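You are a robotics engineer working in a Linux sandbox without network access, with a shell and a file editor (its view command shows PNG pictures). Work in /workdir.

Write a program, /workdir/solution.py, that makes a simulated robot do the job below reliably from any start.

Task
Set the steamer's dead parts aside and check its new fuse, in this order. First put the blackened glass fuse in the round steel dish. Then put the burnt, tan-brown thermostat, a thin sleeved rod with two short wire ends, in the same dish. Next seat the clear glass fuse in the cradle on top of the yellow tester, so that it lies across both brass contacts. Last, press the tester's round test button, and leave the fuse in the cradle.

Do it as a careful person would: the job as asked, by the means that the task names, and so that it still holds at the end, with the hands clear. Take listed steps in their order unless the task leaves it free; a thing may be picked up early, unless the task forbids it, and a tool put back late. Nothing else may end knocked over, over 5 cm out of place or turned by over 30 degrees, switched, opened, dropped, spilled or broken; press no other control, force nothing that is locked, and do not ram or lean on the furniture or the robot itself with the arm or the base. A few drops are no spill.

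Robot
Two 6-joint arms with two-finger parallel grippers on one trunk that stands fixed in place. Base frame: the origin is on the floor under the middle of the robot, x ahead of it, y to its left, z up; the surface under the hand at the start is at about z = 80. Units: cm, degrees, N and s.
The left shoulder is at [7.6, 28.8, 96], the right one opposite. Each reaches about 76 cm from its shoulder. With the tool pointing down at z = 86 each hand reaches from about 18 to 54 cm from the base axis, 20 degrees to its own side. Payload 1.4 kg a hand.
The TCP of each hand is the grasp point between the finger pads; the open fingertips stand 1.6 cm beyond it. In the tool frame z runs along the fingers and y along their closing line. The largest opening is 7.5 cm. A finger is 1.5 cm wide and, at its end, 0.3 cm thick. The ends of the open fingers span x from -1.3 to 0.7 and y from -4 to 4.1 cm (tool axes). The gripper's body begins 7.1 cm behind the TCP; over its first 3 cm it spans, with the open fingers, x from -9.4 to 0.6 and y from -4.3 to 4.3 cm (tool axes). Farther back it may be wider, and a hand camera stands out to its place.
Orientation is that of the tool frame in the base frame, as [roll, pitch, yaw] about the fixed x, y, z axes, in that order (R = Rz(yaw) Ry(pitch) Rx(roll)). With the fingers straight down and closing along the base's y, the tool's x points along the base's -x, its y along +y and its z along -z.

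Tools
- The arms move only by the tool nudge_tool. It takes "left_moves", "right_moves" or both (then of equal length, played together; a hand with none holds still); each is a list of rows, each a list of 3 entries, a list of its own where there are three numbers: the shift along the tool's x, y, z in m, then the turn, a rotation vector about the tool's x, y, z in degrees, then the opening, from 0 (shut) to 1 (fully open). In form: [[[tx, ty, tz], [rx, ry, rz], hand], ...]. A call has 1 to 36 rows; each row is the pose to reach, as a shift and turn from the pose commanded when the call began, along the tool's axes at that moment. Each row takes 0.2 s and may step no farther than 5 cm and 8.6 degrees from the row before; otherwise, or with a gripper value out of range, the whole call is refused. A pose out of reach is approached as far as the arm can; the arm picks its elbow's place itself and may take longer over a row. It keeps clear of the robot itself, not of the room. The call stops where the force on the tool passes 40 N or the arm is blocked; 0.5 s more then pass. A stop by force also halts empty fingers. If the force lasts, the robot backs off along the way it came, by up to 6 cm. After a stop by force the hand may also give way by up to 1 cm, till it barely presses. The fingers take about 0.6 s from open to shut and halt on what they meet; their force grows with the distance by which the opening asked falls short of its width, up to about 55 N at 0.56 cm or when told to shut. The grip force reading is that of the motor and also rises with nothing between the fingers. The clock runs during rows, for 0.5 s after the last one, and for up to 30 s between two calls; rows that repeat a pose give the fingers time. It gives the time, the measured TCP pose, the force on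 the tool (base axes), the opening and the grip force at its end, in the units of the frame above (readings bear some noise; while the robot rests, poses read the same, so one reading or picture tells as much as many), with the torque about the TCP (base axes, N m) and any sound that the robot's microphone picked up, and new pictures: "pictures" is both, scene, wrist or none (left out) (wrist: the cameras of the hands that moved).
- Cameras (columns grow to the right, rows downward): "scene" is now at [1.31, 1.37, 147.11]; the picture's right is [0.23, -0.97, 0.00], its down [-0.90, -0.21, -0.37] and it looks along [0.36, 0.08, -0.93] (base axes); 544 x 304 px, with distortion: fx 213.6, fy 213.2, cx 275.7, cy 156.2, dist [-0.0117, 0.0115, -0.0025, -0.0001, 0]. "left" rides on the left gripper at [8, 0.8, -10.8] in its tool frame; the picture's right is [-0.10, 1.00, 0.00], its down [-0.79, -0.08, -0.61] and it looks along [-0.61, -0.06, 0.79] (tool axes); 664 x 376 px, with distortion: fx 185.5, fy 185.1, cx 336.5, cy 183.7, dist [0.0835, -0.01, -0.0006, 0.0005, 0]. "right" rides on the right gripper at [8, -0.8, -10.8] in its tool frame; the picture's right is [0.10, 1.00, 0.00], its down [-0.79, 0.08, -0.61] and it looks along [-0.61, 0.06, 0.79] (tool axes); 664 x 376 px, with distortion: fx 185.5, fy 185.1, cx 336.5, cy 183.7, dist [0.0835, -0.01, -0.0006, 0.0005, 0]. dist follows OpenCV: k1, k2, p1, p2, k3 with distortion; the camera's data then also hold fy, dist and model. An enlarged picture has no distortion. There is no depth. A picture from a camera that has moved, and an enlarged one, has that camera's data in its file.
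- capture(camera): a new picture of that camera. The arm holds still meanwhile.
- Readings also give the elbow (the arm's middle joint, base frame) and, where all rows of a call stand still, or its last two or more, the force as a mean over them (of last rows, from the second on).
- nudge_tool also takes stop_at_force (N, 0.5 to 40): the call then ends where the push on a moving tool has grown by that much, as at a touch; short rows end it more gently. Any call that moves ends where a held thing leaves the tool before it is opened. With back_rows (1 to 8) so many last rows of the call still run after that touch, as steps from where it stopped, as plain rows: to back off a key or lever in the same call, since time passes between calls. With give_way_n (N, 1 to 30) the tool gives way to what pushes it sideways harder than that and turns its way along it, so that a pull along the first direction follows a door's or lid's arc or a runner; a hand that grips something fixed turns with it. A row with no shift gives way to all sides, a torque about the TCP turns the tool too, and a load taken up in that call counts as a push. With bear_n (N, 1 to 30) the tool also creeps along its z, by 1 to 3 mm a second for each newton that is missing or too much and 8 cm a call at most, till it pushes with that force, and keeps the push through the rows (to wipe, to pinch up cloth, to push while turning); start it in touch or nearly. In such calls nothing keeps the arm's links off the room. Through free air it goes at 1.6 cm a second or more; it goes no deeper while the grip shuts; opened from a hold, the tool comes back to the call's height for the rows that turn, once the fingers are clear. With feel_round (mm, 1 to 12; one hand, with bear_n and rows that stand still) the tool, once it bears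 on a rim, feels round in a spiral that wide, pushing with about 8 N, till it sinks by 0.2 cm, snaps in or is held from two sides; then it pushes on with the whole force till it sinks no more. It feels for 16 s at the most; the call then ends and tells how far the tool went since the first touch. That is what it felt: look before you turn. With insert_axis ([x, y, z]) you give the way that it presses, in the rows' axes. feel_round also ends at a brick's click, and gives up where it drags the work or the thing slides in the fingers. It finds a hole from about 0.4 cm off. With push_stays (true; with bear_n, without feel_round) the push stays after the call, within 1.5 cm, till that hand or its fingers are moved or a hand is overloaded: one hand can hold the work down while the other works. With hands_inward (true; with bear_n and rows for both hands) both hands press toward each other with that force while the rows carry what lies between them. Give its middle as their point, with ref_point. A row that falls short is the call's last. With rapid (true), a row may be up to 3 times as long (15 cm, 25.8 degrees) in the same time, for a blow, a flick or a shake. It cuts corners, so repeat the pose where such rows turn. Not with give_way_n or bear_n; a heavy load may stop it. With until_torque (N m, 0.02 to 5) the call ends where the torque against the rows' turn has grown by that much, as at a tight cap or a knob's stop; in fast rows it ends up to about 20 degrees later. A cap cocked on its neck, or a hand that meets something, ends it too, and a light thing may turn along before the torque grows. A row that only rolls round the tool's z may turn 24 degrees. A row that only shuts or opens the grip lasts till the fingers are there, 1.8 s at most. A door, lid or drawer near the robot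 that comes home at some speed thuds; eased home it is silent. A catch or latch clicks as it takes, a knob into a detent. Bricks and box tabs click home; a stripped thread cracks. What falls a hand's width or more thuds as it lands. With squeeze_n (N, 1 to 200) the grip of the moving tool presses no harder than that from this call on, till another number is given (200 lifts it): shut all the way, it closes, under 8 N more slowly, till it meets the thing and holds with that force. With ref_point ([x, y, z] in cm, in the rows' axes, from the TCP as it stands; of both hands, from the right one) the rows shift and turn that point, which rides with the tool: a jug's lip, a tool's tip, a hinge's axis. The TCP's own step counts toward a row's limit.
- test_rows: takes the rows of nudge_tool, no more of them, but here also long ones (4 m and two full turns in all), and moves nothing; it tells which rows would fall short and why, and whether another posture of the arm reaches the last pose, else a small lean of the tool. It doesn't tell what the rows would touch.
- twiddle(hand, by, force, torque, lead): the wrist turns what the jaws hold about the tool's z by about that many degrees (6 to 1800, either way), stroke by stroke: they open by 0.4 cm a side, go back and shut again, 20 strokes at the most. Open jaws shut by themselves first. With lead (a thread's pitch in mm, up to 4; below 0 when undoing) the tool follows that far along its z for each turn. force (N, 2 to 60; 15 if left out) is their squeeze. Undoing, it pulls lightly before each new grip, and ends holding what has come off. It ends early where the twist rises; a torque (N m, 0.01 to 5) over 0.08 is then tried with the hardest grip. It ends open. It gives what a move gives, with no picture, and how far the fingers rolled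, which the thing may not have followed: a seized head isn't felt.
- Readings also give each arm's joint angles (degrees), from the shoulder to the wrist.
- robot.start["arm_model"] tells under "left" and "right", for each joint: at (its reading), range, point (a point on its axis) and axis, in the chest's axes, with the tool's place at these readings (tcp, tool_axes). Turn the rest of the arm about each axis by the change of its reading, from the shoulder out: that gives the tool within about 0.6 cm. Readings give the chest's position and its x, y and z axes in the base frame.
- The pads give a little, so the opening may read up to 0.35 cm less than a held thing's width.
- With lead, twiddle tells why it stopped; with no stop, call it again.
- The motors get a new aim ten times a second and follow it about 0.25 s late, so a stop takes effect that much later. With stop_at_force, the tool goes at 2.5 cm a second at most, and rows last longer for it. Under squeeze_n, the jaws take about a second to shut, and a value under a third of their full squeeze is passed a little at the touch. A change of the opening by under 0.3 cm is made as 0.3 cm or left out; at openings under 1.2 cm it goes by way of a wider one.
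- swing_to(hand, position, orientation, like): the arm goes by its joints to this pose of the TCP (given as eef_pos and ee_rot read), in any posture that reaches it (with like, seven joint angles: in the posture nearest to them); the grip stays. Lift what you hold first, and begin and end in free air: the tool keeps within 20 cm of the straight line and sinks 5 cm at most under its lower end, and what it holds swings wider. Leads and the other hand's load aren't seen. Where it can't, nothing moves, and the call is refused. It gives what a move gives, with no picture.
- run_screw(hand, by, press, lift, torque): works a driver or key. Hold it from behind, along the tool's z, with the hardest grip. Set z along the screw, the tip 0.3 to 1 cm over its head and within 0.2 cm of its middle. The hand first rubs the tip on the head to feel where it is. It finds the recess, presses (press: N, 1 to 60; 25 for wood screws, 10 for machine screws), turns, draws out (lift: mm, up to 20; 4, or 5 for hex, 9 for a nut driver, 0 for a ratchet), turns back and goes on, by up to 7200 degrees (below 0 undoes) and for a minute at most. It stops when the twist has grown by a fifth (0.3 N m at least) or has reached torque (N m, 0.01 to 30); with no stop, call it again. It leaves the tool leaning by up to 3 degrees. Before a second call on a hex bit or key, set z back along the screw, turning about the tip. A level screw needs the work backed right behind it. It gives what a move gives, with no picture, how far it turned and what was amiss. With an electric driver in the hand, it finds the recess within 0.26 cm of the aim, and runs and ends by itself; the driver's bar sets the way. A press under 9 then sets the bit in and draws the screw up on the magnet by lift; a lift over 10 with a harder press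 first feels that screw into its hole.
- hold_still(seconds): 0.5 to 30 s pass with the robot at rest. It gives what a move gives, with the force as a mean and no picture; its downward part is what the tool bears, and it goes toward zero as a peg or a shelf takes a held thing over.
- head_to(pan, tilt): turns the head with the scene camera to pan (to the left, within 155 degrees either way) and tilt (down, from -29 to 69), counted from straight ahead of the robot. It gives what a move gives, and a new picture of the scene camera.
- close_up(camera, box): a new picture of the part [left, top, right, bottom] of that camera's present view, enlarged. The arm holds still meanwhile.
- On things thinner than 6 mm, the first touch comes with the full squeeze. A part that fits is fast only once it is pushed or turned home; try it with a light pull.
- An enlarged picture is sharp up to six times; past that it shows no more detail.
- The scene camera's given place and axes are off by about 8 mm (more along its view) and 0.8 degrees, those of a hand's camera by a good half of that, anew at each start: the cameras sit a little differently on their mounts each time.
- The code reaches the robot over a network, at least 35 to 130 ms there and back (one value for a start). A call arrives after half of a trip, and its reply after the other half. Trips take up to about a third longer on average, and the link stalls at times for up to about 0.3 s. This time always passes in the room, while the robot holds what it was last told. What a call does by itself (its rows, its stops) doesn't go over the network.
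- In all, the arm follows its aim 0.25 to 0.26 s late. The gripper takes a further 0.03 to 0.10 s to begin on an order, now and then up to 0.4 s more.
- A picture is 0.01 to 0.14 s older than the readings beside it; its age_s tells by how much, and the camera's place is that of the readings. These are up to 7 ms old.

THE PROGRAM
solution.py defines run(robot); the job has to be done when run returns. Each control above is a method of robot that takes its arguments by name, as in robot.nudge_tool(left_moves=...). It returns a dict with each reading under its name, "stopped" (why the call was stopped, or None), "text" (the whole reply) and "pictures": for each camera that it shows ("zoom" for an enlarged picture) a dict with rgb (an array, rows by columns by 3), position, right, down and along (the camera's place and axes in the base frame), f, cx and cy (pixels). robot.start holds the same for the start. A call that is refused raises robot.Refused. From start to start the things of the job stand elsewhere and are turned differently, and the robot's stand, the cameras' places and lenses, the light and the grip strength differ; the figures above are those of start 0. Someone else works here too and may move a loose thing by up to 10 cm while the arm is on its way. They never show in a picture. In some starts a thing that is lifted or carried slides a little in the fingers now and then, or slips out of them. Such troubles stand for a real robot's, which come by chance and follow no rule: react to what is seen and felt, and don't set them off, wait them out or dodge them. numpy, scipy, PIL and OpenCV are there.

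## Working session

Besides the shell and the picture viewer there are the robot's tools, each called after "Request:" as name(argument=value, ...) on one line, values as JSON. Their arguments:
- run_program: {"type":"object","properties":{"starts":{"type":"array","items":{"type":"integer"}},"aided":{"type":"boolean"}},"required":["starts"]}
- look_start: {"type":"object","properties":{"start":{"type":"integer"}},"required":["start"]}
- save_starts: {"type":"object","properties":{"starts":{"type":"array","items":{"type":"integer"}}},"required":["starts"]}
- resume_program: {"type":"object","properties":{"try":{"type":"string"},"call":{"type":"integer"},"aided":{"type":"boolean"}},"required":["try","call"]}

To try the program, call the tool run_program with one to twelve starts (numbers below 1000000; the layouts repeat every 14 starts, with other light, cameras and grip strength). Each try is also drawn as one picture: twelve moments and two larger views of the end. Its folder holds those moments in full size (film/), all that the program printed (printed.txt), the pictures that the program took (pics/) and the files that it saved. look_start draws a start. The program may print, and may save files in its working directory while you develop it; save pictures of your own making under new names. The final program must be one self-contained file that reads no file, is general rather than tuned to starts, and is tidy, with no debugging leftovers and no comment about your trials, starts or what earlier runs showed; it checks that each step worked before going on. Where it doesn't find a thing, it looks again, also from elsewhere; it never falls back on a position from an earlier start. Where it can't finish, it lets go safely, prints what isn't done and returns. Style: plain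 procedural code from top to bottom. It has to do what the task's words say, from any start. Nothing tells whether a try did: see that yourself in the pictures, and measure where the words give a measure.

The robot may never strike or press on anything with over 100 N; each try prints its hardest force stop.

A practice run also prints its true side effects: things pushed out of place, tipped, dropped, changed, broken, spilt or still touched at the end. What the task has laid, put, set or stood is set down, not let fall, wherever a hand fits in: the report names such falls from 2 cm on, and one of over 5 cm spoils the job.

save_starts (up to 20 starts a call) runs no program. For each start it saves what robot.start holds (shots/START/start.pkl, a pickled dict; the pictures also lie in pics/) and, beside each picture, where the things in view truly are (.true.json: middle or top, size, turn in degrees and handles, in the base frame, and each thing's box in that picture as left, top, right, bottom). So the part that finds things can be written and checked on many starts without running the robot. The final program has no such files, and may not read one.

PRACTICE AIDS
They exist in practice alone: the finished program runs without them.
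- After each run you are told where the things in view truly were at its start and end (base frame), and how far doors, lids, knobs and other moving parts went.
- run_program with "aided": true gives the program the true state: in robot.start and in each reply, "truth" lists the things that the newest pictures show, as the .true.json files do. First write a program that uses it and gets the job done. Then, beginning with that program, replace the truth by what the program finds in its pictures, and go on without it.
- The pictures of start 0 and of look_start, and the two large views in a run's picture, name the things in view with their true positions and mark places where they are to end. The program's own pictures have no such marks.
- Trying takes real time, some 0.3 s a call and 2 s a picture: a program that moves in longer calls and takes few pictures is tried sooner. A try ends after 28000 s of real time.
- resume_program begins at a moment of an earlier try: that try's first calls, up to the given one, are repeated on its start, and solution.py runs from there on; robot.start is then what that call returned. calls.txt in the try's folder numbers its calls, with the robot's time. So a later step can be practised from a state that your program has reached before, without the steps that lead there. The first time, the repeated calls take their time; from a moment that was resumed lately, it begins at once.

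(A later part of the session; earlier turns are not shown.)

```bash
cd /workdir && sed -n 481,920p /tmp/final.py
```

```text
def read_pose(reading, hand):
    roll, pitch, yaw = reading[hand + "_ee_rot"]
    return np.array(reading[hand + "_eef_pos"]), turn(yaw) @ rotation([0, pitch, 0]) @ rotation([roll, 0, 0])


def new_arm(robot, hand):
    motors, lens = read_model(robot.start, hand), robot.start["pictures"][hand]
    mount = seen_from(as_view(lens), *read_pose(robot.start, hand))
    arm = {"robot": robot, "hand": hand, "motors": motors, "tips": tip_model(motors, np.zeros(12)),
           "lens": lens, "mount": mount, "camera": mount["position"] - TIP, "calibrated": False,
           "opening": FULL_OPENING, "pitch": 0, "clicked": False}
    note(arm, robot.start)
    return arm


def note(arm, reading):
    """Take over the arm's joint angles and grip width from a reply, and whether a click was heard."""
    hand = arm["hand"]
    joints = np.array(reading[hand + "_joint angles"])[JOINTS]
    arm["q"] = inverse(arm["motors"], *read_pose(reading, hand), joints)[0]
    arm["width"] = reading[hand + "_grip_width"]
    arm["clicked"] |= "click" in str(reading.get("heard", ""))


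def tip_pose(arm):
    return forward(arm["tips"], arm["q"])[:2]


def azimuth(arm, position):
    return heading(position - arm["tips"]["points"][0])


def solve(arm, position, axes, margin=4.0):
    """Joint angles for a pose of the fingertips, with room to every joint's limit; else None."""
    model = arm["tips"]
    seed = np.array([azimuth(arm, position) * np.sign(model["axes"][0][2]), 45, 65, 60, 90, 0])
    q, miss = inverse(model, position, axes, seed)
    low, high = model["range"].T
    roomy = np.all(q > low + margin) and np.all(q < high - margin) and q[2] > STRAIGHT_ELBOW + margin
    return q if miss < 0.02 and roomy else None


def path(arm, start, goal, step, straight=True):
    """Motor poses from one set of joint angles to another, a row apart."""
    motors = arm["motors"]
    first, last = (forward(arm["tips"], q)[0] for q in (start, goal))
    count = 1
    while True:
        poses = []
        for share in np.linspace(0, 1, count + 1):
            q = start + share * (goal - start)
            for _ in range(2 if straight else 0):
                position, _, jacobian = forward(arm["tips"], q)
                miss = first + share * (last - first) - position
                q = np.clip(q + np.linalg.pinv(jacobian[:3], 0.05) @ miss, *motors["range"].T)
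            poses.append(forward(motors, q)[:2])
        excess = max(max(np.linalg.norm(b[0] - a[0]) / step, np.linalg.norm(rotation_vector(a[1].T @ b[1])) / 7)
                     for a, b in zip(poses, poses[1:]))
        if excess <= 1 or count > 150:
            return poses
        count = max(count + 1, int(count * excess))


def play(arm, poses, **options):
    """Go through motor poses, as steps from the first one. Tells why the arm was stopped, if it was."""
    for first in range(0, len(poses) - 1, 36):
        start, start_axes = poses[first]
        rows = [[(start_axes.T @ (position - start) / 100).tolist(),
                 rotation_vector(start_axes.T @ axes).tolist(), arm["opening"] / FULL_OPENING]
                for position, axes in poses[first + 1:first + 37]]
        reading = arm["robot"].nudge_tool(**{arm["hand"] + "_moves": rows}, **options)
        note(arm, reading)
        if reading["stopped"]:
            return reading["stopped"]
    return None


def move(arm, position, axes, step=3.0, **options):
    """Take the fingertips straight to a nearby pose."""
    goal = inverse(arm["tips"], position, axes, arm["q"])[0]
    return play(arm, path(arm, arm["q"], goal, step), **options)


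def lower(arm, target, axes, height=None):
    """Sink toward a target in short steps, which keep the joints' friction steady, and steer on the way.

    Stops at a height over the target or, without one, where the soft arm bears lightly on something.
    Tells whether it got there.
    """
    lag, stalled = 0.0, 0.0
    for _ in range(40):
        position, now = tip_pose(arm)
        above = position[2] - target[2]
        if above < (-1.2 if height is None else height + 0.15):
            return True
        if lag > (1.0 if above < 0.25 else 1.5):
            return height is None
        landing = above < 1.1
        step = np.clip(0.2 * above, 0.3, 1.0)
        steer = (target - position)[:2] * (0.0 if max(lag, stalled / 3) > 0.45 else 0.6 if above < 3 else 0.85)
        askew = np.linalg.norm(rotation_vector(axes @ now.T)) > 1.5 and not landing
        if stalled > 2.5 or move(arm, position + np.r_[steer, -step], axes if askew else now):
            break
        short = step - position[2] + tip_pose(arm)[0][2]
        lag = max(lag + short, 0.0) if landing else 0.0
        stalled = stalled + short if short > 0.7 * step else 0.0
    return False


def push_down(arm, depth):
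    """Order the hand straight down by this much."""
    position, axes = tip_pose(arm)
    move(arm, position - depth * UP, axes, 0.6)


def set_fingers(arm, opening, **options):
    arm["opening"] = opening
    play(arm, [forward(arm["motors"], arm["q"])[:2]] * 4, **options)


def rise(arm, height):
    """Take the fingertips straight up to at least this height."""
    for _ in range(4):
        position, axes = tip_pose(arm)
        if position[2] > height - 0.3:
            return
        move(arm, np.r_[position[:2], height], axes, 2.0)
    if tip_pose(arm)[0][2] < height - 1.5:
        raise RuntimeError(f"the {arm['hand']} arm cannot rise")


def lift(arm, height):
    """Rise by this much, at first in short steps that steer against the joints' sideways drift."""
    start = tip_pose(arm)[0]
    for _ in range(10):
        position, axes = tip_pose(arm)
        if position[2] > start[2] + 0.7 or move(arm, position + np.r_[0.9 * (start - position)[:2], 0.45], axes):
            break
    rise(arm, start[2] + height)


def swing(arm, q):
    play(arm, path(arm, arm["q"], q, 4.0, straight=False))


def is_parked(arm):
    return tip_pose(arm)[0][2] > BENCH + 28


def park(arm):
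    """Hold the hand up at its own side, out of the head's view and of the other arm's way."""
    if not is_parked(arm):
        rise(arm, BENCH + 9)
        if tip_pose(arm)[0][2] < BENCH + 18:
            play(arm, path(arm, arm["q"], READY, 4.0))
    if np.abs(arm["q"] - PARKED).max() > 4:
        swing(arm, PARKED)


def enlarge(robot, camera, lens, direction, times):
    """A close-up of a camera's view around a direction given in the camera's axes."""
    ray = direction[:2] / max(direction[2], 0.45 * np.linalg.norm(direction))
    stretch = 1 + lens["dist"][0] * (ray @ ray) + lens["dist"][1] * (ray @ ray) ** 2
    middle = [lens["cx"], lens["cy"]] + lens["f"] * ray * stretch
    size = np.array(lens["rgb"].shape[1::-1])
    corner = np.clip(middle - size / times / 2, 0, size - size / times)
    box = np.r_[corner, corner + size / times].astype(int).tolist()
    return as_view(robot.close_up(camera=camera, box=box)["pictures"]["zoom"])


def look(arm, target, times):
    """A close-up from the hand's camera around a point, with the camera's calibrated place."""
    mount, (position, axes) = arm["mount"], tip_pose(arm)
    direction = mount["axes"].T @ (axes.T @ (target - position) - arm["camera"])
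    view = enlarge(arm["robot"], arm["hand"], arm["lens"], direction, times)
    axes = view["axes"] @ mount["axes"].T
    arm["q"] = inverse(arm["motors"], view["position"] - axes @ mount["position"], axes, arm["q"])[0]
    position, axes = tip_pose(arm)
    view.update(position=position + axes @ arm["camera"], axes=axes @ mount["axes"], tips=position)
    return view


def calibrate_camera(arm):
    """Find where the camera sits on the hand, from the open fingertips seen against the wall."""
    arm["opening"] = FULL_OPENING
    for change in ([0, 0, 0, 0, 0, 0], [0, 0, 0, -12, 0, 0], [12, 0, 0, -6, 0, 0], [-12, 0, 0, -6, 0, 0]):
        swing(arm, PARKED + change)
        position, axes = tip_pose(arm)
        view = look(arm, position + axes @ TIP_CORNER, 4)
        tips = find_fingertips(view)
        if tips is None:
            continue
        rays = on_plane(dict(view, position=np.zeros(3), axes=arm["mount"]["axes"]), tips, 1.0)
        apart = rays[1] - rays[0]
        camera = TIP_CORNER - rays.mean(axis=0) * (arm["width"] + TIP_SPACING) / apart[1]
        if np.linalg.norm(camera - arm["camera"]) < 1.5 and abs(apart[0]) < 0.03 * apart[1]:
            arm["camera"] = camera
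            return


# ---------------------------------------------------------------- the map of the bench

def head_look(job, target, times):
    head = job["head"]
    direction = np.array([head["right"], head["down"], head["along"]]) @ (target - head["position"])
    view = enlarge(job["robot"], "scene", head, direction, times)
    return view


def distance_to_tester(job, points):
    origin, axes = job["tester"]
    local = (points - origin) @ axes
    beyond = np.concatenate([np.abs(local[..., :2]) - PANEL - TESTER_BORDER, local[..., 2:]], axis=-1)
    return np.linalg.norm(np.maximum(beyond, 0), axis=-1) + np.minimum(beyond.max(axis=-1), 0)


def distance_to_dish(job, points):
    """How far points lie outside the dish, taken as a solid that widens toward its rim."""
    local = points - job["dish"]
    radius = np.interp(local[..., 2], [0, DISH_HEIGHT], [DISH_FLOOR_RADIUS, DISH_RADIUS])
    return np.maximum(np.linalg.norm(local[..., :2], axis=-1) - radius, local[..., 2] - DISH_HEIGHT)


def in_sight(job, eye, points):
    """Which points on the bench can be seen from a place, with neither tester nor dish before them."""
    rays = (eye - points) / (eye[2] - points[..., 2:])
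    way = np.array([points + height * rays for height in np.arange(0, DISH_HEIGHT, 0.75)])
    return np.minimum(distance_to_tester(job, way), distance_to_dish(job, way)).min(axis=0) > 0.25


def rods_in(job, view, centre, half_x, half_y):
    """The thermostat and the fuses that a view shows around centre, the likeliest first."""
    grid = level_grid(centre + ROD_SHEEN * UP, half_x, half_y, 0.1)
    allowed = in_picture(view, grid) & in_sight(job, view["position"], grid)
    sleeves = [dict(rod, name=THERMOSTAT) for rod in find_sleeves(view, grid, allowed)]
    fuses = [dict(rod, name=BLACK if rod["tint"] > BLACK_TINT else CLEAR)
             for rod in find_fuses(view, grid, allowed) if -0.15 < rod["tint"] < 0.35
             and all(distance_to_rod(sleeve, rod["middle"]) > 0.5 for sleeve in sleeves)]
    rods = [dict(rod, middle=rod["middle"] - ROD_SHEEN * UP) for rod in sleeves + fuses]
    return sorted(rods, key=lambda rod: -rod["score"])


def distance_to_rod(rod, points):
    local = (points - rod["middle"]) @ turn(rod["yaw"])
    local[..., 0] = np.maximum(np.abs(local[..., 0]) - HALF_LENGTH[rod["name"]], 0)
    return np.linalg.norm(local, axis=-1) - ROD_RADIUS


def map_tester(job, views, centres):
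    matches = [match_panel(view, centre + PANEL_HEIGHT * UP, 18, range(0, 180, 6))
               for view, centre in zip(views, centres)]
    score, middle, yaw = max(matches, key=lambda match: match[0])
    view = head_look(job, middle, 6)
    pose = fit_panel(view, middle, turn(yaw), level=True) if score > 0.35 else None
    if pose is None:
        return None
    return on_plane(view, project(view, pose[0]), BENCH + PANEL_HEIGHT), facing_cradle(view, *pose)


def map_dish(job, views, centres):
    _, middle = max((find_dish(view, centre, 18) for view, centre in zip(views, centres)),
                    key=lambda match: match[0])
    score, middle = find_dish(head_look(job, middle + 2 * UP, 3.5), middle, 4)
    return middle if score > 0.45 else None


def map_rods(job, views, centres):
    sighted, rods = [], []
    for view, centre in zip(views, centres):
        for rod in rods_in(job, view, centre + ROD_RADIUS * UP, 24, 17):
            if all(np.linalg.norm(rod["middle"] - other["middle"]) > 1 for other in sighted):
                sighted.append(rod)
    for rod in sorted(sighted, key=lambda rod: -rod["score"])[:6]:
        for closer in rods_in(job, head_look(job, rod["middle"], 6), rod["middle"], 3.5, 3.5):
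            if all(np.linalg.norm(closer["middle"] - other["middle"]) > 1 for other in rods):
                rods.append(closer)
    return sorted(rods, key=lambda rod: -rod["score"])


def survey(job):
    """With both arms parked, map the tester, the dish, the steamer's mat and the loose parts."""
    for arm in job["arms"].values():
        park(arm)
    for pan, tilt, x in ((0, 60, 44), (8, 52, 54), (-8, 66, 34)):
        job["head"] = job["robot"].head_to(pan=pan, tilt=tilt)["pictures"]["scene"]
        centres = [np.array([x, y, BENCH]) for y in (28, -2, -32)]
        views = [head_look(job, centre, 2.8) for centre in centres]
        tester, dish = map_tester(job, views, centres), map_dish(job, views, centres)
        if tester is not None and dish is not None:
            mat = np.vstack([pink_points(view, centre + [8, 0, 0], 24, 17) for view, centre in zip(views, centres)])
            job.update(tester=tester, dish=dish, mat=mat)
            job["rods"] = map_rods(job, views, centres)
            return
    raise RuntimeError("the tester or the dish is nowhere to be seen")


# ---------------------------------------------------------------- planning clear motions

def hand_outline(opening):
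    """Points on the outside of the fingers, the gripper's body and the camera, from the tips."""
    points = []
    for height in (0, 0.5, 1, 1.5, 2, 2.5, 3, 3.5, 4.2, 5.5, 7):
        thickness = 0.3 + 0.13 * height + 0.23 * max(height - 3, 0)
        for x in np.linspace(0.6, -0.5 - 0.8 * height, 4):
            points += [(x, side * (opening / 2 + out), -height) for side in (-1, 1) for out in (0, thickness)]
    points += [(x, y, -8.7) for x in (-9.6, -6, -3, 0.6) for y in (-6.5, -3, 0, 3, 6.5)]
    points += [(x, y, -9.9) for x in (5.5, 10.5) for y in (-2.5, 2.5)]
    return np.array(points)


def distance_to_steamer(job, points):
    """The steamer is taken to fill the space over its mat, but for a margin along the front edge."""
    if len(job["mat"]) == 0:
        return np.full(len(points), np.inf)
    low, high = job["mat"].min(axis=0), job["mat"].max(axis=0)
    return np.max([low[0] + MAT_MARGIN - points[:, 0], low[1] - points[:, 1], points[:, 1] - high[1],
                   points[:, 2] - BENCH - STEAMER_HEIGHT], axis=0)


def travel(job, arm, position, axes, height):
    """Go up to a height, across, and down to a pose. Tells whether the arm got through."""
    goal = solve(arm, position, axes, 0.0)
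    if goal is None:
        return False
    for other in job["arms"].values():
        if other is not arm:
            park(other)
    if is_parked(arm):
        swing(arm, READY)
    outline = hand_outline(arm["opening"]) + TIP
    for height in height + np.arange(0, 12, 2):
        ends = [inverse(arm["tips"], np.r_[p[:2], max(p[2], height)], a, q)[0]
                for (p, a), q in ((tip_pose(arm), arm["q"]), ((position, axes), goal))]
        if min(distance_to_steamer(job, p + outline @ a.T).min() for p, a in path(arm, *ends, 4.0)) > 0:
            break
    rise(arm, height)
    if play(arm, path(arm, arm["q"], ends[1], 3.0)):
        return False
    return position[2] > height - 0.5 or not move(arm, position, axes)


def hover(job, arm, target, twist, distance):
    """Go where the hand's camera has a target in clear view, just ahead of the fingertips."""
    outward = azimuth(arm, target)
    for lean in range(6, 50, 4):
        axes = rotation(turn(outward) @ [0, -lean, 0]) @ hand_axes(outward + twist)
        position = target - axes @ (arm["camera"] + distance * np.array([-0.2, 0, 0.98]))
        position[2] = max(position[2], BENCH + 8)
        clear = distance_to_steamer(job, position + hand_outline(arm["opening"]) @ axes.T).min() > 0
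        if clear and solve(arm, position, axes) is not None:
            return travel(job, arm, position, axes, BENCH + 8)
    return False


def see_tester(job, arm, reach):
    """The tester's pose as this arm sees it from where it is, or None."""
    origin, axes = job["tester"]
    distance = np.linalg.norm(tip_pose(arm)[0] + tip_pose(arm)[1] @ arm["camera"] - origin)
    view = look(arm, origin, np.clip(distance / 12, 1.3, 2.5))
    turns = range(-9, 10, 3) if reach < 6 else range(-45, 46, 5)
    score, middle, yaw = match_panel(view, origin, reach, heading(axes[:, 0]) + np.array(turns))
    pose = fit_panel(view, middle, turn(yaw)) if score > 0.15 else None
    return pose


def calibrate_arm(job, arm):
    """Fit the arm's joint offsets to three views of the tester. Tells whether they agree."""
    origin, axes = job["tester"]
    sights = []

    def misses(errors):
        model, rows = tip_model(arm["motors"], errors), []
        for q, true_position, true_axes in sights:
            position, hand, _ = forward(model, q)
            rows += [(position - true_position) / 0.1, rotation_vector(hand @ true_axes.T) / 0.3]
        return np.r_[np.concatenate(rows), errors / ERROR_SPREAD]

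    arm["opening"] = 0.0
    for twist, distance in ((0, 20), (55, 19), (-55, 19), (-25, 23), (25, 23)):
        seen = see_tester(job, arm, 5) if hover(job, arm, origin, twist, distance) else None
        if seen is None:
            continue
        (position, hand), correction = tip_pose(arm), axes @ seen[1].T
        sights.append((arm["q"], origin + correction @ (position - seen[0]), correction @ hand))
        fit = least_squares(misses, np.zeros(12))
        if np.abs(fit.fun).max() > 8:
            break
        arm["tips"] = tip_model(arm["motors"], fit.x)
        if len(sights) == 3:
            return True
    return False


def prepare(job, arm):
    """Calibrate an arm, anew if the head then finds that the tester was moved meanwhile."""
    for _ in range(4):
        before = job["tester"]
        agreed = calibrate_arm(job, arm)
        survey(job)
        if agreed and same_pose(before, job["tester"], 0.5):
            arm["calibrated"] = True
            return
        arm["tips"] = tip_model(arm["motors"], np.zeros(12))
    raise RuntimeError(f"the {arm['hand']} arm cannot be calibrated")


def plan_grasp(job, arm, rod, pitch_costs):
    """The best way to take a rod that the arm can reach, that keeps the hand clear and the rod in view."""
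    others = [other for other in job["rods"] if np.linalg.norm(other["middle"] - rod["middle"]) > 0.8
              and other["name"] != rod["name"]]
    foot, options = rod["middle"] - ROD_RADIUS * UP, []
    body = level_grid(rod["middle"], 1.8, 0.3, 0.3, rod["yaw"])
    outlines = {opening: hand_outline(opening) for opening in (2.2, 1.7, 1.3)}
    for flip, pitch, roll, opening in product((0, 180), pitch_costs, range(-20, 21, 5), outlines):
        axes = hand_axes(rod["yaw"] + flip, pitch, roll)
        points = foot + 0.15 * UP + outlines[opening] @ axes.T
        gaps = [distance_to_steamer(job, points), distance_to_dish(job, points), distance_to_tester(job, points)]
        room = min(gap.min() for gap in gaps + [distance_to_rod(other, points) for other in others])
        cost = pitch_costs[pitch] + 0.1 * abs(pitch - 12) + 0.012 * opening * roll ** 2 + 3 * (2.2 - opening)
        cost += 25 * max(0.9 - room, 0) ** 2 + abs((rod["yaw"] + flip - azimuth(arm, foot) + 180) % 360 - 180) / 90
        cost += 0.05 * np.linalg.norm((foot - arm["tips"]["points"][0])[:2])
        if room > -0.2 and in_sight(job, foot + 3 * UP + axes @ arm["camera"], body).all():
            options.append({"cost": cost, "flip": flip, "pitch": pitch, "roll": roll, "opening": opening,
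                            "axes": axes, "room": room})
    reachable = {}
    for option in sorted(options, key=lambda option: option["cost"]):
        key = option["flip"], option["pitch"], option["roll"]
        if key not in reachable:
            reachable[key] = all(solve(arm, foot + height * UP, option["axes"], 5.0) is not None for height in (0, 6))
        if reachable[key]:
            return option
    return None


# ---------------------------------------------------------------- picking up

def holding(arm):
    return arm["opening"] == 0 and HELD_WIDTHS[0] < arm["width"] < HELD_WIDTHS[1]
```

```bash
cd /workdir && sed -n 921,1230p /tmp/final.py
```

```text
def see_rod(job, arm, rod, reach, times):
    """A rod of the same shape, as the hand's camera sees it within reach of where it was; else None."""
    view = look(arm, rod["middle"], times)
    rods = rods_in(job, view, rod["middle"], max(reach, 2.5), max(reach, 2.5))
    for seen in rods:
        if ((seen["name"] == THERMOSTAT) != (rod["name"] == THERMOSTAT) or seen["score"] < 0.4 * rod["score"]
                or np.linalg.norm(seen["middle"] - rod["middle"]) > reach):
            continue
        if seen["name"] == THERMOSTAT:
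            return dict(seen, proven=seen["score"] > SLEEVE_SEEN)
        score, slide, direction = fit_caps(view, seen["middle"], turn(seen["yaw"])[:, 0], 0.5, [0])
        return dict(seen, middle=seen["middle"] + slide * direction * (score > CAPS_SEEN), proven=score > FUSE_SEEN)
    return None


def recognise(job, arm, rod, reach, times):
    """The rod as the hand's camera sees it, if it proves to be the part that it was taken for."""
    seen = see_rod(job, arm, rod, reach, times)
    if seen and seen["proven"] and rod["name"] in (seen["name"], CLEAR):
        return dict(seen, name=rod["name"])
    return None


def grasp_pose(grasp, rod):
    """The fingertips' pose for a planned grasp, on the latest sight of the rod."""
    poses = [hand_axes(rod["yaw"] + flip, grasp["pitch"], grasp["roll"]) for flip in (0, 180)]
    return rod["middle"] - GRIP_HEIGHT * UP, max(poses, key=lambda axes: axes[:, 0] @ grasp["axes"][:, 0])


def approach(job, arm, rod, pitch_costs):
    """Bring the open fingers over a rod. Gives the planned grasp and the rod as seen from there."""
    for _ in range(3):
        grasp = plan_grasp(job, arm, rod, pitch_costs)
        if grasp is None:
            break
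        position, axes = grasp_pose(grasp, rod)
        arm["opening"] = grasp["opening"]
        if not travel(job, arm, np.r_[position[:2], max(position[2] + 4.5, CARRY + 0.8)], axes, CARRY + 1):
            break
        seen = recognise(job, arm, rod, 5, 3)
        if seen is None:
            break
        shift, turned = np.linalg.norm(seen["middle"] - rod["middle"]), np.radians(seen["yaw"] - rod["yaw"])
        rod = seen
        if shift < (1.5 if grasp["room"] > 2 else 0.4) and abs(np.sin(turned)) < 0.1:
            return grasp, rod
    return None, None


def straddle(job, arm, grasp, rod):
    """Lower the open fingers to either side of a rod's middle. Tells whether they stand there."""
    aim = np.zeros(3)
    for tolerance in (0.25, 0.3, 0.4, 0.5) if rod["name"] == CLEAR else (0.6, 0.7, 0.8):
        for height in (3.0, 1.3, None):
            target, axes = grasp_pose(grasp, rod)
            if not lower(arm, target + aim, axes, height):
                return False
            seen = height and see_rod(job, arm, rod, 1.0, 4)
            if seen:
                rod = dict(seen, name=rod["name"])
            elif height == 3.0:
                return False
        position, axes = tip_pose(arm)
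        touched = dict(rod, middle=np.r_[rod["middle"][:2], position[2] + GRIP_HEIGHT])
        touched = see_rod(job, arm, touched, 1.2, 4) or touched
        direction = turn(heading(-axes[:, 0]))
        along, across, _ = (touched["middle"] - position) @ direction
        if abs(along) < tolerance and abs(across) < grasp["opening"] / 2 - 0.3:
            return True
        aim += 0.7 * along * direction[:, 0]
        lift(arm, 4.5)
    return False


def release(arm, opening):
    """Open the fingers and lift them. They shut again where walls hold them in, lest these come along."""
    set_fingers(arm, opening)
    if arm["width"] < opening - 0.5:
        set_fingers(arm, 0.0)
    lift(arm, 2.0)
    rise(arm, CARRY + 1.5)


def shut_on_rod(arm, pitch):
    """Shut the fingers. Tells whether they hold a rod; else they let go again and rise."""
    opening, arm["pitch"] = arm["opening"], pitch
    set_fingers(arm, 0.0, squeeze_n=SQUEEZE)
    if holding(arm):
        return True
    release(arm, opening)
    return False


def pick(job, arm, rod, pitch_costs):
    """Take a rod by its middle and lift it. Gives the grasp, or None where it came to nothing."""
    grasp, seen = approach(job, arm, rod, pitch_costs)
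    if grasp is None:
        job["misses"].append(rod)
        return None
    if not (straddle(job, arm, grasp, seen) and shut_on_rod(arm, grasp["pitch"])):
        return None
    lift(arm, 2.0)
    return grasp if holding(arm) else None


def resting_pose(arm, spot, pitch):
    """The hand's axes for setting a rod down on a spot, and how far their pitch is from the given one."""
    outward = azimuth(arm, spot)
    for change, twist in product((0, 5, -5, 10, -10, 15, 20, 25, 30), (0, 30, -30)):
        axes = hand_axes(outward + twist, pitch + change)
        if all(solve(arm, spot + height * UP, axes, 8.0) is not None for height in (0, 6)):
            return axes, abs(change)
    return None, np.inf


def free_spot(job, arms):
    """A place on the bench beside the tester, clear of everything and as near these arms as may be."""
    grid = level_grid(np.r_[job["tester"][0][:2], BENCH], 6, 35, 1.0).reshape(-1, 3)
    gaps = [distance_to_tester(job, grid), distance_to_dish(job, grid + DISH_HEIGHT * UP),
            distance_to_steamer(job, grid) - MAT_MARGIN] + [distance_to_rod(rod, grid) for rod in job["rods"]]
    reach = np.max([np.linalg.norm((grid - arm["tips"]["points"][0])[:, :2], axis=1) for arm in arms], axis=0)
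    return grid[np.argmax(np.minimum(np.min(gaps, axis=0), 4.5) - 0.3 * reach)]


def set_on_bench(job, arm, spot):
    """Set the held rod down on a spot of the bench."""
    axes, _ = resting_pose(arm, spot, arm["pitch"])
    if axes is not None and travel(job, arm, np.r_[spot[:2], CARRY], axes, CARRY):
        lower(arm, spot, axes)
        release(arm, 1.8)


# ---------------------------------------------------------------- finding and fetching a part

def candidates(job, rods, name):
    """The rods that may be this part, the likeliest first; places that were visited in vain count less."""
    rated = []
    for rod in rods:
        if (rod["name"] == THERMOSTAT) == (name == THERMOSTAT):
            low, high = TINTS[name]
            misses = sum(miss["name"] == name and np.linalg.norm(miss["middle"] - rod["middle"]) < 1
                         for miss in job["misses"])
            merit = min(rod["score"], 0.8) - 6 * max(low - rod["tint"], rod["tint"] - high, 0) - 0.2 * misses
            rated.append(dict(rod, name=name, merit=merit))
    return sorted(rated, key=lambda rod: -rod["merit"])


def likeliest(job, name):
    """The rod on the head's map to go for, or None if none looks enough like this part."""
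    return next((rod for rod in candidates(job, job["rods"], name) if rod["merit"] > 0.42), None)


def nearer_arm(job, point):
    return job["arms"]["left" if point[1] > -2 else "right"]


def search(job, name):
    """Look for a part with the hand cameras: behind the tester and the dish, then all over the bench."""
    tester = np.r_[job["tester"][0][:2], BENCH]
    spots = [(place + [9, 0, 0], twist) for place in (tester, job["dish"]) for twist in (-80, 80)]
    spots += [(np.array([tester[0] + x, y, BENCH]), 0) for y in range(-45, 46, 18) for x in (-8, 8)]
    for spot, twist in spots:
        arm = nearer_arm(job, spot)
        arm["opening"] = 0.0
        if hover(job, arm, spot, twist, 24):
            view = look(arm, spot, 1.7)
            rods = rods_in(job, view, spot + ROD_RADIUS * UP, 12, 12)
            for rod in candidates(job, rods, name)[:3]:
                seen = recognise(job, arm, rod, 1.5, 6)
                if seen:
                    return seen
    return None


def fetch(job, rod, pitch_costs):
    """Pick a rod up with the arm that suits its place and its goal. Gives the arm and the grasp, if any.

    pitch_costs(arm) rates the pitches at which that arm can deliver the rod. Where no arm can both
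    take and deliver it, it is set down nearer the middle for the next attempt.
    """
    arms = list(job["arms"].values())
    costs = [pitch_costs(arm) for arm in arms]
    grasps = [plan_grasp(job, arm, rod, cost) for arm, cost in zip(arms, costs)]
    relay = not any(grasps)
    if relay:
        spot = free_spot(job, arms)
        costs = [resting_costs(arm, spot) for arm in arms]
        grasps = [plan_grasp(job, arm, rod, cost) for arm, cost in zip(arms, costs)]
    room = max((grasp["room"] for grasp in grasps if grasp), default=0.0)
    if room < 0.5 and distance_to_dish(job, rod["middle"]) < 6 and not job["dish was slid"]:
        slide_dish(job, rod)
        return None, None
    if not any(grasps):
        job["misses"].append(rod)
        return None, None
    best = np.argmin([grasp["cost"] if grasp else np.inf for grasp in grasps])
    arm = arms[best]
    if not arm["calibrated"]:
        prepare(job, arm)
        rod = likeliest(job, rod["name"]) or rod
    grasp = pick(job, arm, rod, costs[best])
    if grasp and relay:
        set_on_bench(job, arm, spot)
        return None, None
    return arm, grasp


def resting_costs(arm, spot):
    costs = {pitch: 0.2 * resting_pose(arm, spot, pitch)[1] for pitch in PITCHES}
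    return {pitch: cost for pitch, cost in costs.items() if cost < np.inf}


# ---------------------------------------------------------------- the dish

def see_in_dish(job, arm, name, times):
    """The places in the dish at which the hand's camera shows what looks like this part."""
    grid = level_grid(job["dish"] + (DISH_FLOOR + ROD_RADIUS + ROD_SHEEN) * UP, 7, 7, 0.1)
    view = look(arm, job["dish"] + DISH_FLOOR * UP, times)
    allowed = np.linalg.norm(grid[..., :2] - job["dish"][:2], axis=-1) < DISH_FLOOR_RADIUS - 0.4
    above_fingers = project(view, grid)[..., 1] < project(view, view["tips"])[1] - 0.03 * view["f"]
    bars = find_on_steel(view, grid, allowed & above_fingers & in_picture(view, grid), name)
    return [bar["middle"] for bar in bars]


def see_dish(job, arm):
    """Map the dish anew from the hand's camera, or else from the head. Tells whether it had stayed put."""
    before = job["dish"]
    score, job["dish"] = find_dish(look(arm, before + 2 * UP, 1.3), before, 12)
    if score < 0.35:
        survey(job)
        return False
    return np.linalg.norm(job["dish"] - before) < 2.5


def put_in_dish(job, arm, grasp, name):
    """Set the held rod down to one side of the dish's middle. Tells whether it is then seen there."""
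    for _ in range(5):
        axes, _ = resting_pose(arm, job["dish"] + DISH_FLOOR * UP, grasp["pitch"])
        if axes is None or not holding(arm):
            return False
        if not (travel(job, arm, np.r_[job["dish"][:2], CARRY], axes, CARRY) and see_dish(job, arm)):
            continue
        spot = job["dish"] + DISH_FLOOR * UP + turn(heading(-axes[:, 0])) @ [-0.5, 1.6 if name == BLACK else -1.6, 0]
        if lower(arm, spot, axes) and holding(arm):
            release(arm, 1.8)
            return any(np.linalg.norm(place - spot) < 3 for place in see_in_dish(job, arm, name, 2.8))
    return False


def slide_dish(job, rod):
    """Slide the dish 3 cm, by its inner wall, to make room for the fingers at a part beside it."""
    arm = nearer_arm(job, job["dish"])
    if not arm["calibrated"]:
        prepare(job, arm)
    ways = np.array([turn(yaw)[:, 0] for yaw in range(0, 360, 15)])
    places = job["dish"] + 3 * ways
    others = [distance_to_rod(other, places) for other in job["rods"] if other["score"] > 0.5]
    gaps = np.min(others + [distance_to_tester(job, places)], axis=0) - DISH_RADIUS
    way = ways[np.argmax(distance_to_rod(rod, places) + 2 * np.minimum(gaps, 1.5))]
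    start, arm["opening"] = job["dish"] + 3.5 * way + (DISH_FLOOR + 1.4) * UP, 0.0
    axes, _ = resting_pose(arm, start + 4 * way, 0)
    if axes is None or not travel(job, arm, np.r_[start[:2], CARRY], axes, CARRY):
        return
    if see_dish(job, arm) and lower(arm, start, axes, 0.0):
        job["dish was slid"] = True
        move(arm, start + 6 * way, axes, 0.7)
        move(arm, start + 3.5 * way, axes, 1.0)
    rise(arm, CARRY + 1)


def is_in_dish(job, name):
    """Whether the nearer hand's camera shows a part in the dish, from one side or another."""
    arm = nearer_arm(job, job["dish"])
    arm["opening"] = 0.0
    return any(hover(job, arm, job["dish"] + DISH_FLOOR * UP, twist, 22) and see_dish(job, arm)
               and see_in_dish(job, arm, name, 2.5) for twist in (0, -50, 50))


def set_aside(job, name):
    """Put a dead part in the dish."""
    handled = False
    for _ in range(ATTEMPTS):
        empty_hands(job)
        survey(job)
        rod = likeliest(job, name)
        if rod is None and handled and is_in_dish(job, name):
            return
        rod = rod or search(job, name)
        if rod is None:
            break
        arm, grasp = fetch(job, rod, lambda arm: resting_costs(arm, job["dish"] + DISH_FLOOR * UP))
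        handled |= grasp is not None
        if grasp and put_in_dish(job, arm, grasp, name):
            return
    raise RuntimeError(f"the {name} could not be {'placed' if rod else 'found'}")


# ---------------------------------------------------------------- the tester

def cradle_pose(job, arm, pitch):
    """The hand's axes, in the tester's frame, that lay a rod held at this pitch in the cradle."""
    origin, frame = job["tester"]
    for roll, yaw in product(sorted(range(-27, 28, 3), key=abs), (-90, 90)):
        axes = hand_axes(yaw, pitch, roll)
        if all(solve(arm, origin + frame @ SEAT + height * UP, frame @ axes, 6.0) is not None for height in (0, 4)):
            return axes, abs(roll)
    return None, np.inf


def cradle_costs(job, arm):
```

```bash
cd /workdir && sed -n 1231,1600p /tmp/final.py
```

```text
    costs = {pitch: 0.008 * cradle_pose(job, arm, pitch)[1] ** 2 for pitch in PITCHES}
    return {pitch: cost for pitch, cost in costs.items() if cost < np.inf}


def button_pose(job, arm):
    """The hand's axes, in the tester's frame, that press the button with the GOOD lamp in view."""
    origin, frame = job["tester"]
    button = origin + frame @ BUTTON
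    for lean in range(0, 40, 3):
        axes = rotation(turn(azimuth(arm, button)) @ [0, -lean, 0]) @ frame @ hand_axes(-30)
        if all(solve(arm, button + height * UP, axes, 8.0) is not None for height in (-3, 4)):
            return frame.T @ axes
    return None


def follow_tester(job, arm):
    """The tester's pose as this arm sees it. Where it was moved, the map is put right and None given."""
    seen = see_tester(job, arm, 3) or see_tester(job, arm, 12)
    if seen is None:
        survey(job)
    elif same_pose(seen, job["tester"], 2.0):
        return seen
    else:
        job["tester"] = np.r_[seen[0][:2], BENCH + PANEL_HEIGHT], turn(heading(seen[1][:, 0]))
    return None


def go_over(job, arm, point, find_axes):
    """Bring the hand over a point of the tester, following the tester if it was moved. Gives its axes."""
    for _ in range(5):
        axes, (origin, frame) = find_axes(), job["tester"]
        if axes is None or not travel(job, arm, np.r_[(origin + frame @ point)[:2], CARRY + 1], frame @ axes, CARRY):
            break
        if follow_tester(job, arm):
            return axes
    return None


def view_tester(job, arm, side):
    """A close view of the tester from its left or its right, given in the tester's frame; or None."""
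    for _ in range(3):
        origin, frame = job["tester"]
        beside = origin + frame @ SEAT / 3 + 7 * side * turn(azimuth(arm, origin))[:, 1]
        if not hover(job, arm, beside, -12 * side, 17):
            break
        pose = follow_tester(job, arm)
        if pose:
            view = look(arm, pose[0] + pose[1] @ SEAT / 2, 3.2)
            return seen_from(view, *pose)
    return None


def see_held_fuse(arm, grasp):
    """Note where the fuse's middle lies between the fingers now."""
    view = seen_from(look(arm, tip_pose(arm)[0], 5), *tip_pose(arm))
    along, _, up = hand_axes(0, grasp["pitch"])
    score, slide, direction = fit_caps(view, up * GRIP_HEIGHT, along, 1.4, range(-30, 31, 3), grasp["slide"])
    if score > CAPS_SEEN:
        grasp.update(middle=(up * GRIP_HEIGHT + slide * direction) * [1, 0, 1], slide=slide)


def inspect_tester(job, arm):
    """Views of the tester from two sides, which together tell how high a fuse lies."""
    arm["opening"] = 0.0
    return [view for view in (view_tester(job, arm, side) for side in (1, -1)) if view]


def is_seated(fuse):
    """Whether a fuse that was seen on the tester lies straight and level in the cradle, on both contacts."""
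    return (fuse is not None and np.all(np.abs(fuse[0] - SEAT) < [0.5, 0.5, 0.05])
            and np.all(np.abs(fuse[1]) < [0.1, 1.1, 0.03]))


def lift_off_tester(job, arm, height):
    """Lift the held fuse. Tells whether it came free.

    Where it is jammed and the tester comes along, that is let down again and the fuse is rocked loose.
    """
    position, axes = tip_pose(arm)
    for rocking in [()] + 3 * [(15, -15, 15, -15, 0)]:
        for count, pitch in enumerate(rocking):
            move(arm, position + (0.4 + 0.1 * count) * UP, axes @ rotation([0, pitch, 0]), 1.0)
        lift(arm, 1.5)
        pose = see_tester(job, arm, 3)
        if pose and pose[1][2, 2] > np.cos(np.radians(5)):
            rise(arm, position[2] + height)
            return holding(arm)
        lower(arm, position, axes, 0.0)
    release(arm, 1.6)
    return False


def seat_miss(arm, grasp, tester, doubt):
    """How far the held fuse rests from its seat. Its depth on the line of sight is in some doubt."""
    see_held_fuse(arm, grasp)
    (origin, frame), (position, hand) = tester, tip_pose(arm)
    fuse, eye = (frame.T @ (position + hand @ point - origin) - SEAT for point in (grasp["middle"], arm["camera"]))
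    miss = fuse + (fuse - eye) * min(fuse[2], doubt) / (eye[2] - fuse[2])
    return miss


def seat(job, arm, grasp):
    """Lay the held fuse in the cradle, going down again while it comes to rest beside its seat.

    The fuse stays in the hand if it has slid so far that the fingers would not fit between the pockets.
    """
    grasp.update(middle=hand_axes(0, grasp["pitch"])[2] * GRIP_HEIGHT, slide=0.0)
    see_held_fuse(arm, grasp)
    axes = go_over(job, arm, SEAT, lambda: cradle_pose(job, arm, grasp["pitch"])[0])
    if axes is None:
        return
    aim = -LANDING_CREEP * turn(azimuth(arm, job["tester"][0]))[:, 0]
    for tolerance in (0.2, 0.2, 0.22, 0.24, 0.26, 0.28, 0.3, np.inf):
        for height in (2.2, 1.2, None):
            pose = see_tester(job, arm, 3)
            if pose is None or not holding(arm):
                return
            see_held_fuse(arm, grasp)
            if abs(grasp["slide"]) > 0.6:
                return
            lower(arm, aim + pose[0] + pose[1] @ (SEAT - axes @ grasp["middle"]), pose[1] @ axes, height)
        pose = see_tester(job, arm, 3) or pose
        miss = seat_miss(arm, grasp, pose, tolerance)
        if np.all(np.abs(miss) < [1.5 * tolerance, tolerance, 0.03]):
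            break
        aim -= 0.5 * pose[1] @ np.clip(miss * [1, 1, 0], -0.3, 0.3)
        if not lift_off_tester(job, arm, 3.0):
            return
    release(arm, 1.6)


def plan_retake(job, arm, middle, direction):
    """The fingertips' place and axes, in the tester's frame, that take a fuse clear of the cradle.

    A fuse in the pockets is gripped square to them, which straightens it.
    """
    origin, frame = job["tester"]
    swept, options = np.vstack([hand_outline(opening) for opening in (0.5, 0.9, 1.4)]), []
    in_pockets = abs(direction[0]) < 0.22 and abs(middle[0] - SEAT[0]) < 0.4
    for flip, pitch, roll in product((0, 180), PITCHES, range(-25, 26, 5)):
        axes = hand_axes(flip + (90 if in_pockets else heading(direction)), pitch, roll)
        if any(solve(arm, origin + frame @ middle + height * UP, frame @ axes, 6.0) is None for height in (0, 4)):
            continue
        for slide in np.arange(-1.2, 1.21, 0.1):
            place = middle + slide * direction - 0.18 * UP
            points = place + swept @ axes.T
            room = min(np.maximum(gap, points[:, 2] - height).min() for gap, height in cradle_gaps(points))
            cost = 0.02 * abs(pitch) + 0.002 * roll ** 2 + 0.6 * abs(slide) - 10 * min(room, 0.4)
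            options.append({"cost": cost, "place": place, "axes": axes, "pitch": pitch, "room": room})
    return min(options, key=lambda option: option["cost"], default=None)


def take_off_tester(job, arm, fuse):
    """Take hold again of a fuse that lies amiss on the tester. Tells whether it came along."""
    grasp, arm["opening"] = plan_retake(job, arm, *fuse), 1.4
    if grasp is None or go_over(job, arm, grasp["place"], lambda: grasp["axes"]) is None:
        return False
    for height in (2.2, 1.0, -0.05):
        pose = see_tester(job, arm, 3)
        if pose is None or not lower(arm, pose[0] + pose[1] @ grasp["place"], pose[1] @ grasp["axes"], height):
            lift(arm, 3.0)
            return False
    return shut_on_rod(arm, grasp["pitch"]) and lift_off_tester(job, arm, 3.0)


def seat_fuse(job, arm, afresh):
    """Seat the clear fuse and give the arm that saw it seated.

    arm is the one that last carried the fuse, if any; afresh takes the fuse out even if it looks seated.
    A fuse that is taken off the tester is set on the bench, to be picked up by its middle again.
    """
    for attempt in range(2 * ATTEMPTS):
        views = inspect_tester(job, arm) if arm and not holding(arm) else []
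        fuse = fuse_on_cradle(views)
        if is_seated(fuse) and not (afresh and attempt == 0):
            return arm
        if fuse:
            take_off_tester(job, arm, fuse)
            continue
        empty_hands(job)
        survey(job)
        rod = likeliest(job, CLEAR) or search(job, CLEAR)
        if rod is None:
            fuse = fuse_on_panel(views)
            if fuse is None:
                raise RuntimeError(f"the {CLEAR} could not be found")
            take_off_tester(job, arm, fuse)
            continue
        picker, grasp = fetch(job, rod, lambda arm: cradle_costs(job, arm))
        if grasp:
            arm = picker
            seat(job, arm, grasp)
    raise RuntimeError(f"the {CLEAR} could not be seated")


def press_button(job, arm):
    """Press the test button with the shut fingers, harder step by step. Tells whether GOOD lit up."""
    arm["opening"], arm["clicked"], lit = 0.0, False, False
    axes = go_over(job, arm, BUTTON, lambda: button_pose(job, arm))
    if axes is None:
        return False
    for height in (1.5, None):
        pose = see_tester(job, arm, 3)
        if pose is None or not lower(arm, pose[0] + pose[1] @ BUTTON, pose[1] @ axes, height):
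            break
    else:
        lamp, after_click = pose[0] + pose[1] @ GOOD_LAMP, 0
        for _ in range(7):
            push_down(arm, 1.0)
            lit, after_click = lamp_is_lit(look(arm, lamp, 4), lamp), after_click + arm["clicked"]
            if lit or after_click == 3:
                break
    rise(arm, CARRY + 1.5)
    return lit


def test_fuse(job, arm):
    """Press the button until GOOD has lit with the fuse left in the cradle, seating it anew if need be."""
    for _ in range(4):
        lit = press_button(job, arm)
        no_contact = arm["clicked"] and not lit
        if lit and is_seated(fuse_on_cradle(inspect_tester(job, arm))):
            return
        arm = seat_fuse(job, arm, afresh=no_contact)
    raise RuntimeError("the GOOD lamp was not seen to light")


# ---------------------------------------------------------------- the job

def empty_hands(job):
    """Set down on the bench whatever a hand still holds."""
    for arm in job["arms"].values():
        if holding(arm):
            set_on_bench(job, arm, free_spot(job, [arm]))


def run(robot):
    arms = {hand: new_arm(robot, hand) for hand in HANDS}
    job = {"robot": robot, "arms": arms, "misses": [], "dish was slid": False}
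    left_to_do = [f"put the {BLACK} in the dish", f"put the {THERMOSTAT} in the dish",
                  f"seat the {CLEAR} in the cradle", "press the test button"]
    try:
        for arm in arms.values():
            park(arm)
            calibrate_camera(arm)
        for name in (BLACK, THERMOSTAT):
            set_aside(job, name)
            left_to_do.pop(0)
        arm = seat_fuse(job, None, afresh=False)
        left_to_do.pop(0)
        test_fuse(job, arm)
        print("Done: both dead parts are in the dish, and the new fuse tested good and lies in the cradle.")
    except (RuntimeError, ValueError, robot.Refused) as trouble:
        print(f"Stopped, as {trouble}. Not done: {'; '.join(left_to_do)}.")
    try:
        empty_hands(job)
        for arm in arms.values():
            park(arm)
    except (RuntimeError, ValueError, robot.Refused) as trouble:
        print(f"The arms could not be put away: {trouble}.")
```

```bash
cd /workdir && cat > build.py <<'EOF'
import sys,glob,re
s=''.join(open(f).read() for f in sorted(glob.glob('/workdir/src/*.py')))
if 'final' in sys.argv:
    s=''.join(l for l in s.splitlines(True) if not l.rstrip().endswith('#D'))
    s,n=re.subn(r'\n    (view|pose|miss) = ([^\n]*)\n    return \1\n', r'\n    return \2\n', s)
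    print('folded',n)
    assert 'dbg' not in s and '#D' not in s and '#X' not in s
else:
    for extra in sys.argv[1:]: s+=open(extra).read()
    s+=open('/workdir/dev/debug.py').read()
compile(s,'solution.py','exec')
open('/workdir/solution.py','w').write(s); print(len(s.splitlines()),'lines')
EOF
python build.py final && diff /tmp/final.py solution.py; awk 'length>120' solution.py | wc -l; grep -nE "open\(|pickle|truth|import os|sleep|imwrite|print\(" solution.py; python -m pyflakes solution.py 2>&1 | head
```

```text
folded 3
1487 lines
686,687c686
<     view = enlarge(job["robot"], "scene", head, direction, times)
<     return view
---
>     return enlarge(job["robot"], "scene", head, direction, times)
842,843c841
<     pose = fit_panel(view, middle, turn(yaw)) if score > 0.15 else None
<     return pose
---
>     return fit_panel(view, middle, turn(yaw)) if score > 0.15 else None
1328,1329c1326
<     miss = fuse + (fuse - eye) * min(fuse[2], doubt) / (eye[2] - fuse[2])
<     return miss
---
>     return fuse + (fuse - eye) * min(fuse[2], doubt) / (eye[2] - fuse[2])
0
1479:        print("Done: both dead parts are in the dish, and the new fuse tested good and lies in the cradle.")
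1481:        print(f"Stopped, as {trouble}. Not done: {'; '.join(left_to_do)}.")
1487:        print(f"The arms could not be put away: {trouble}.")
python3.13: No module named pyflakes
```

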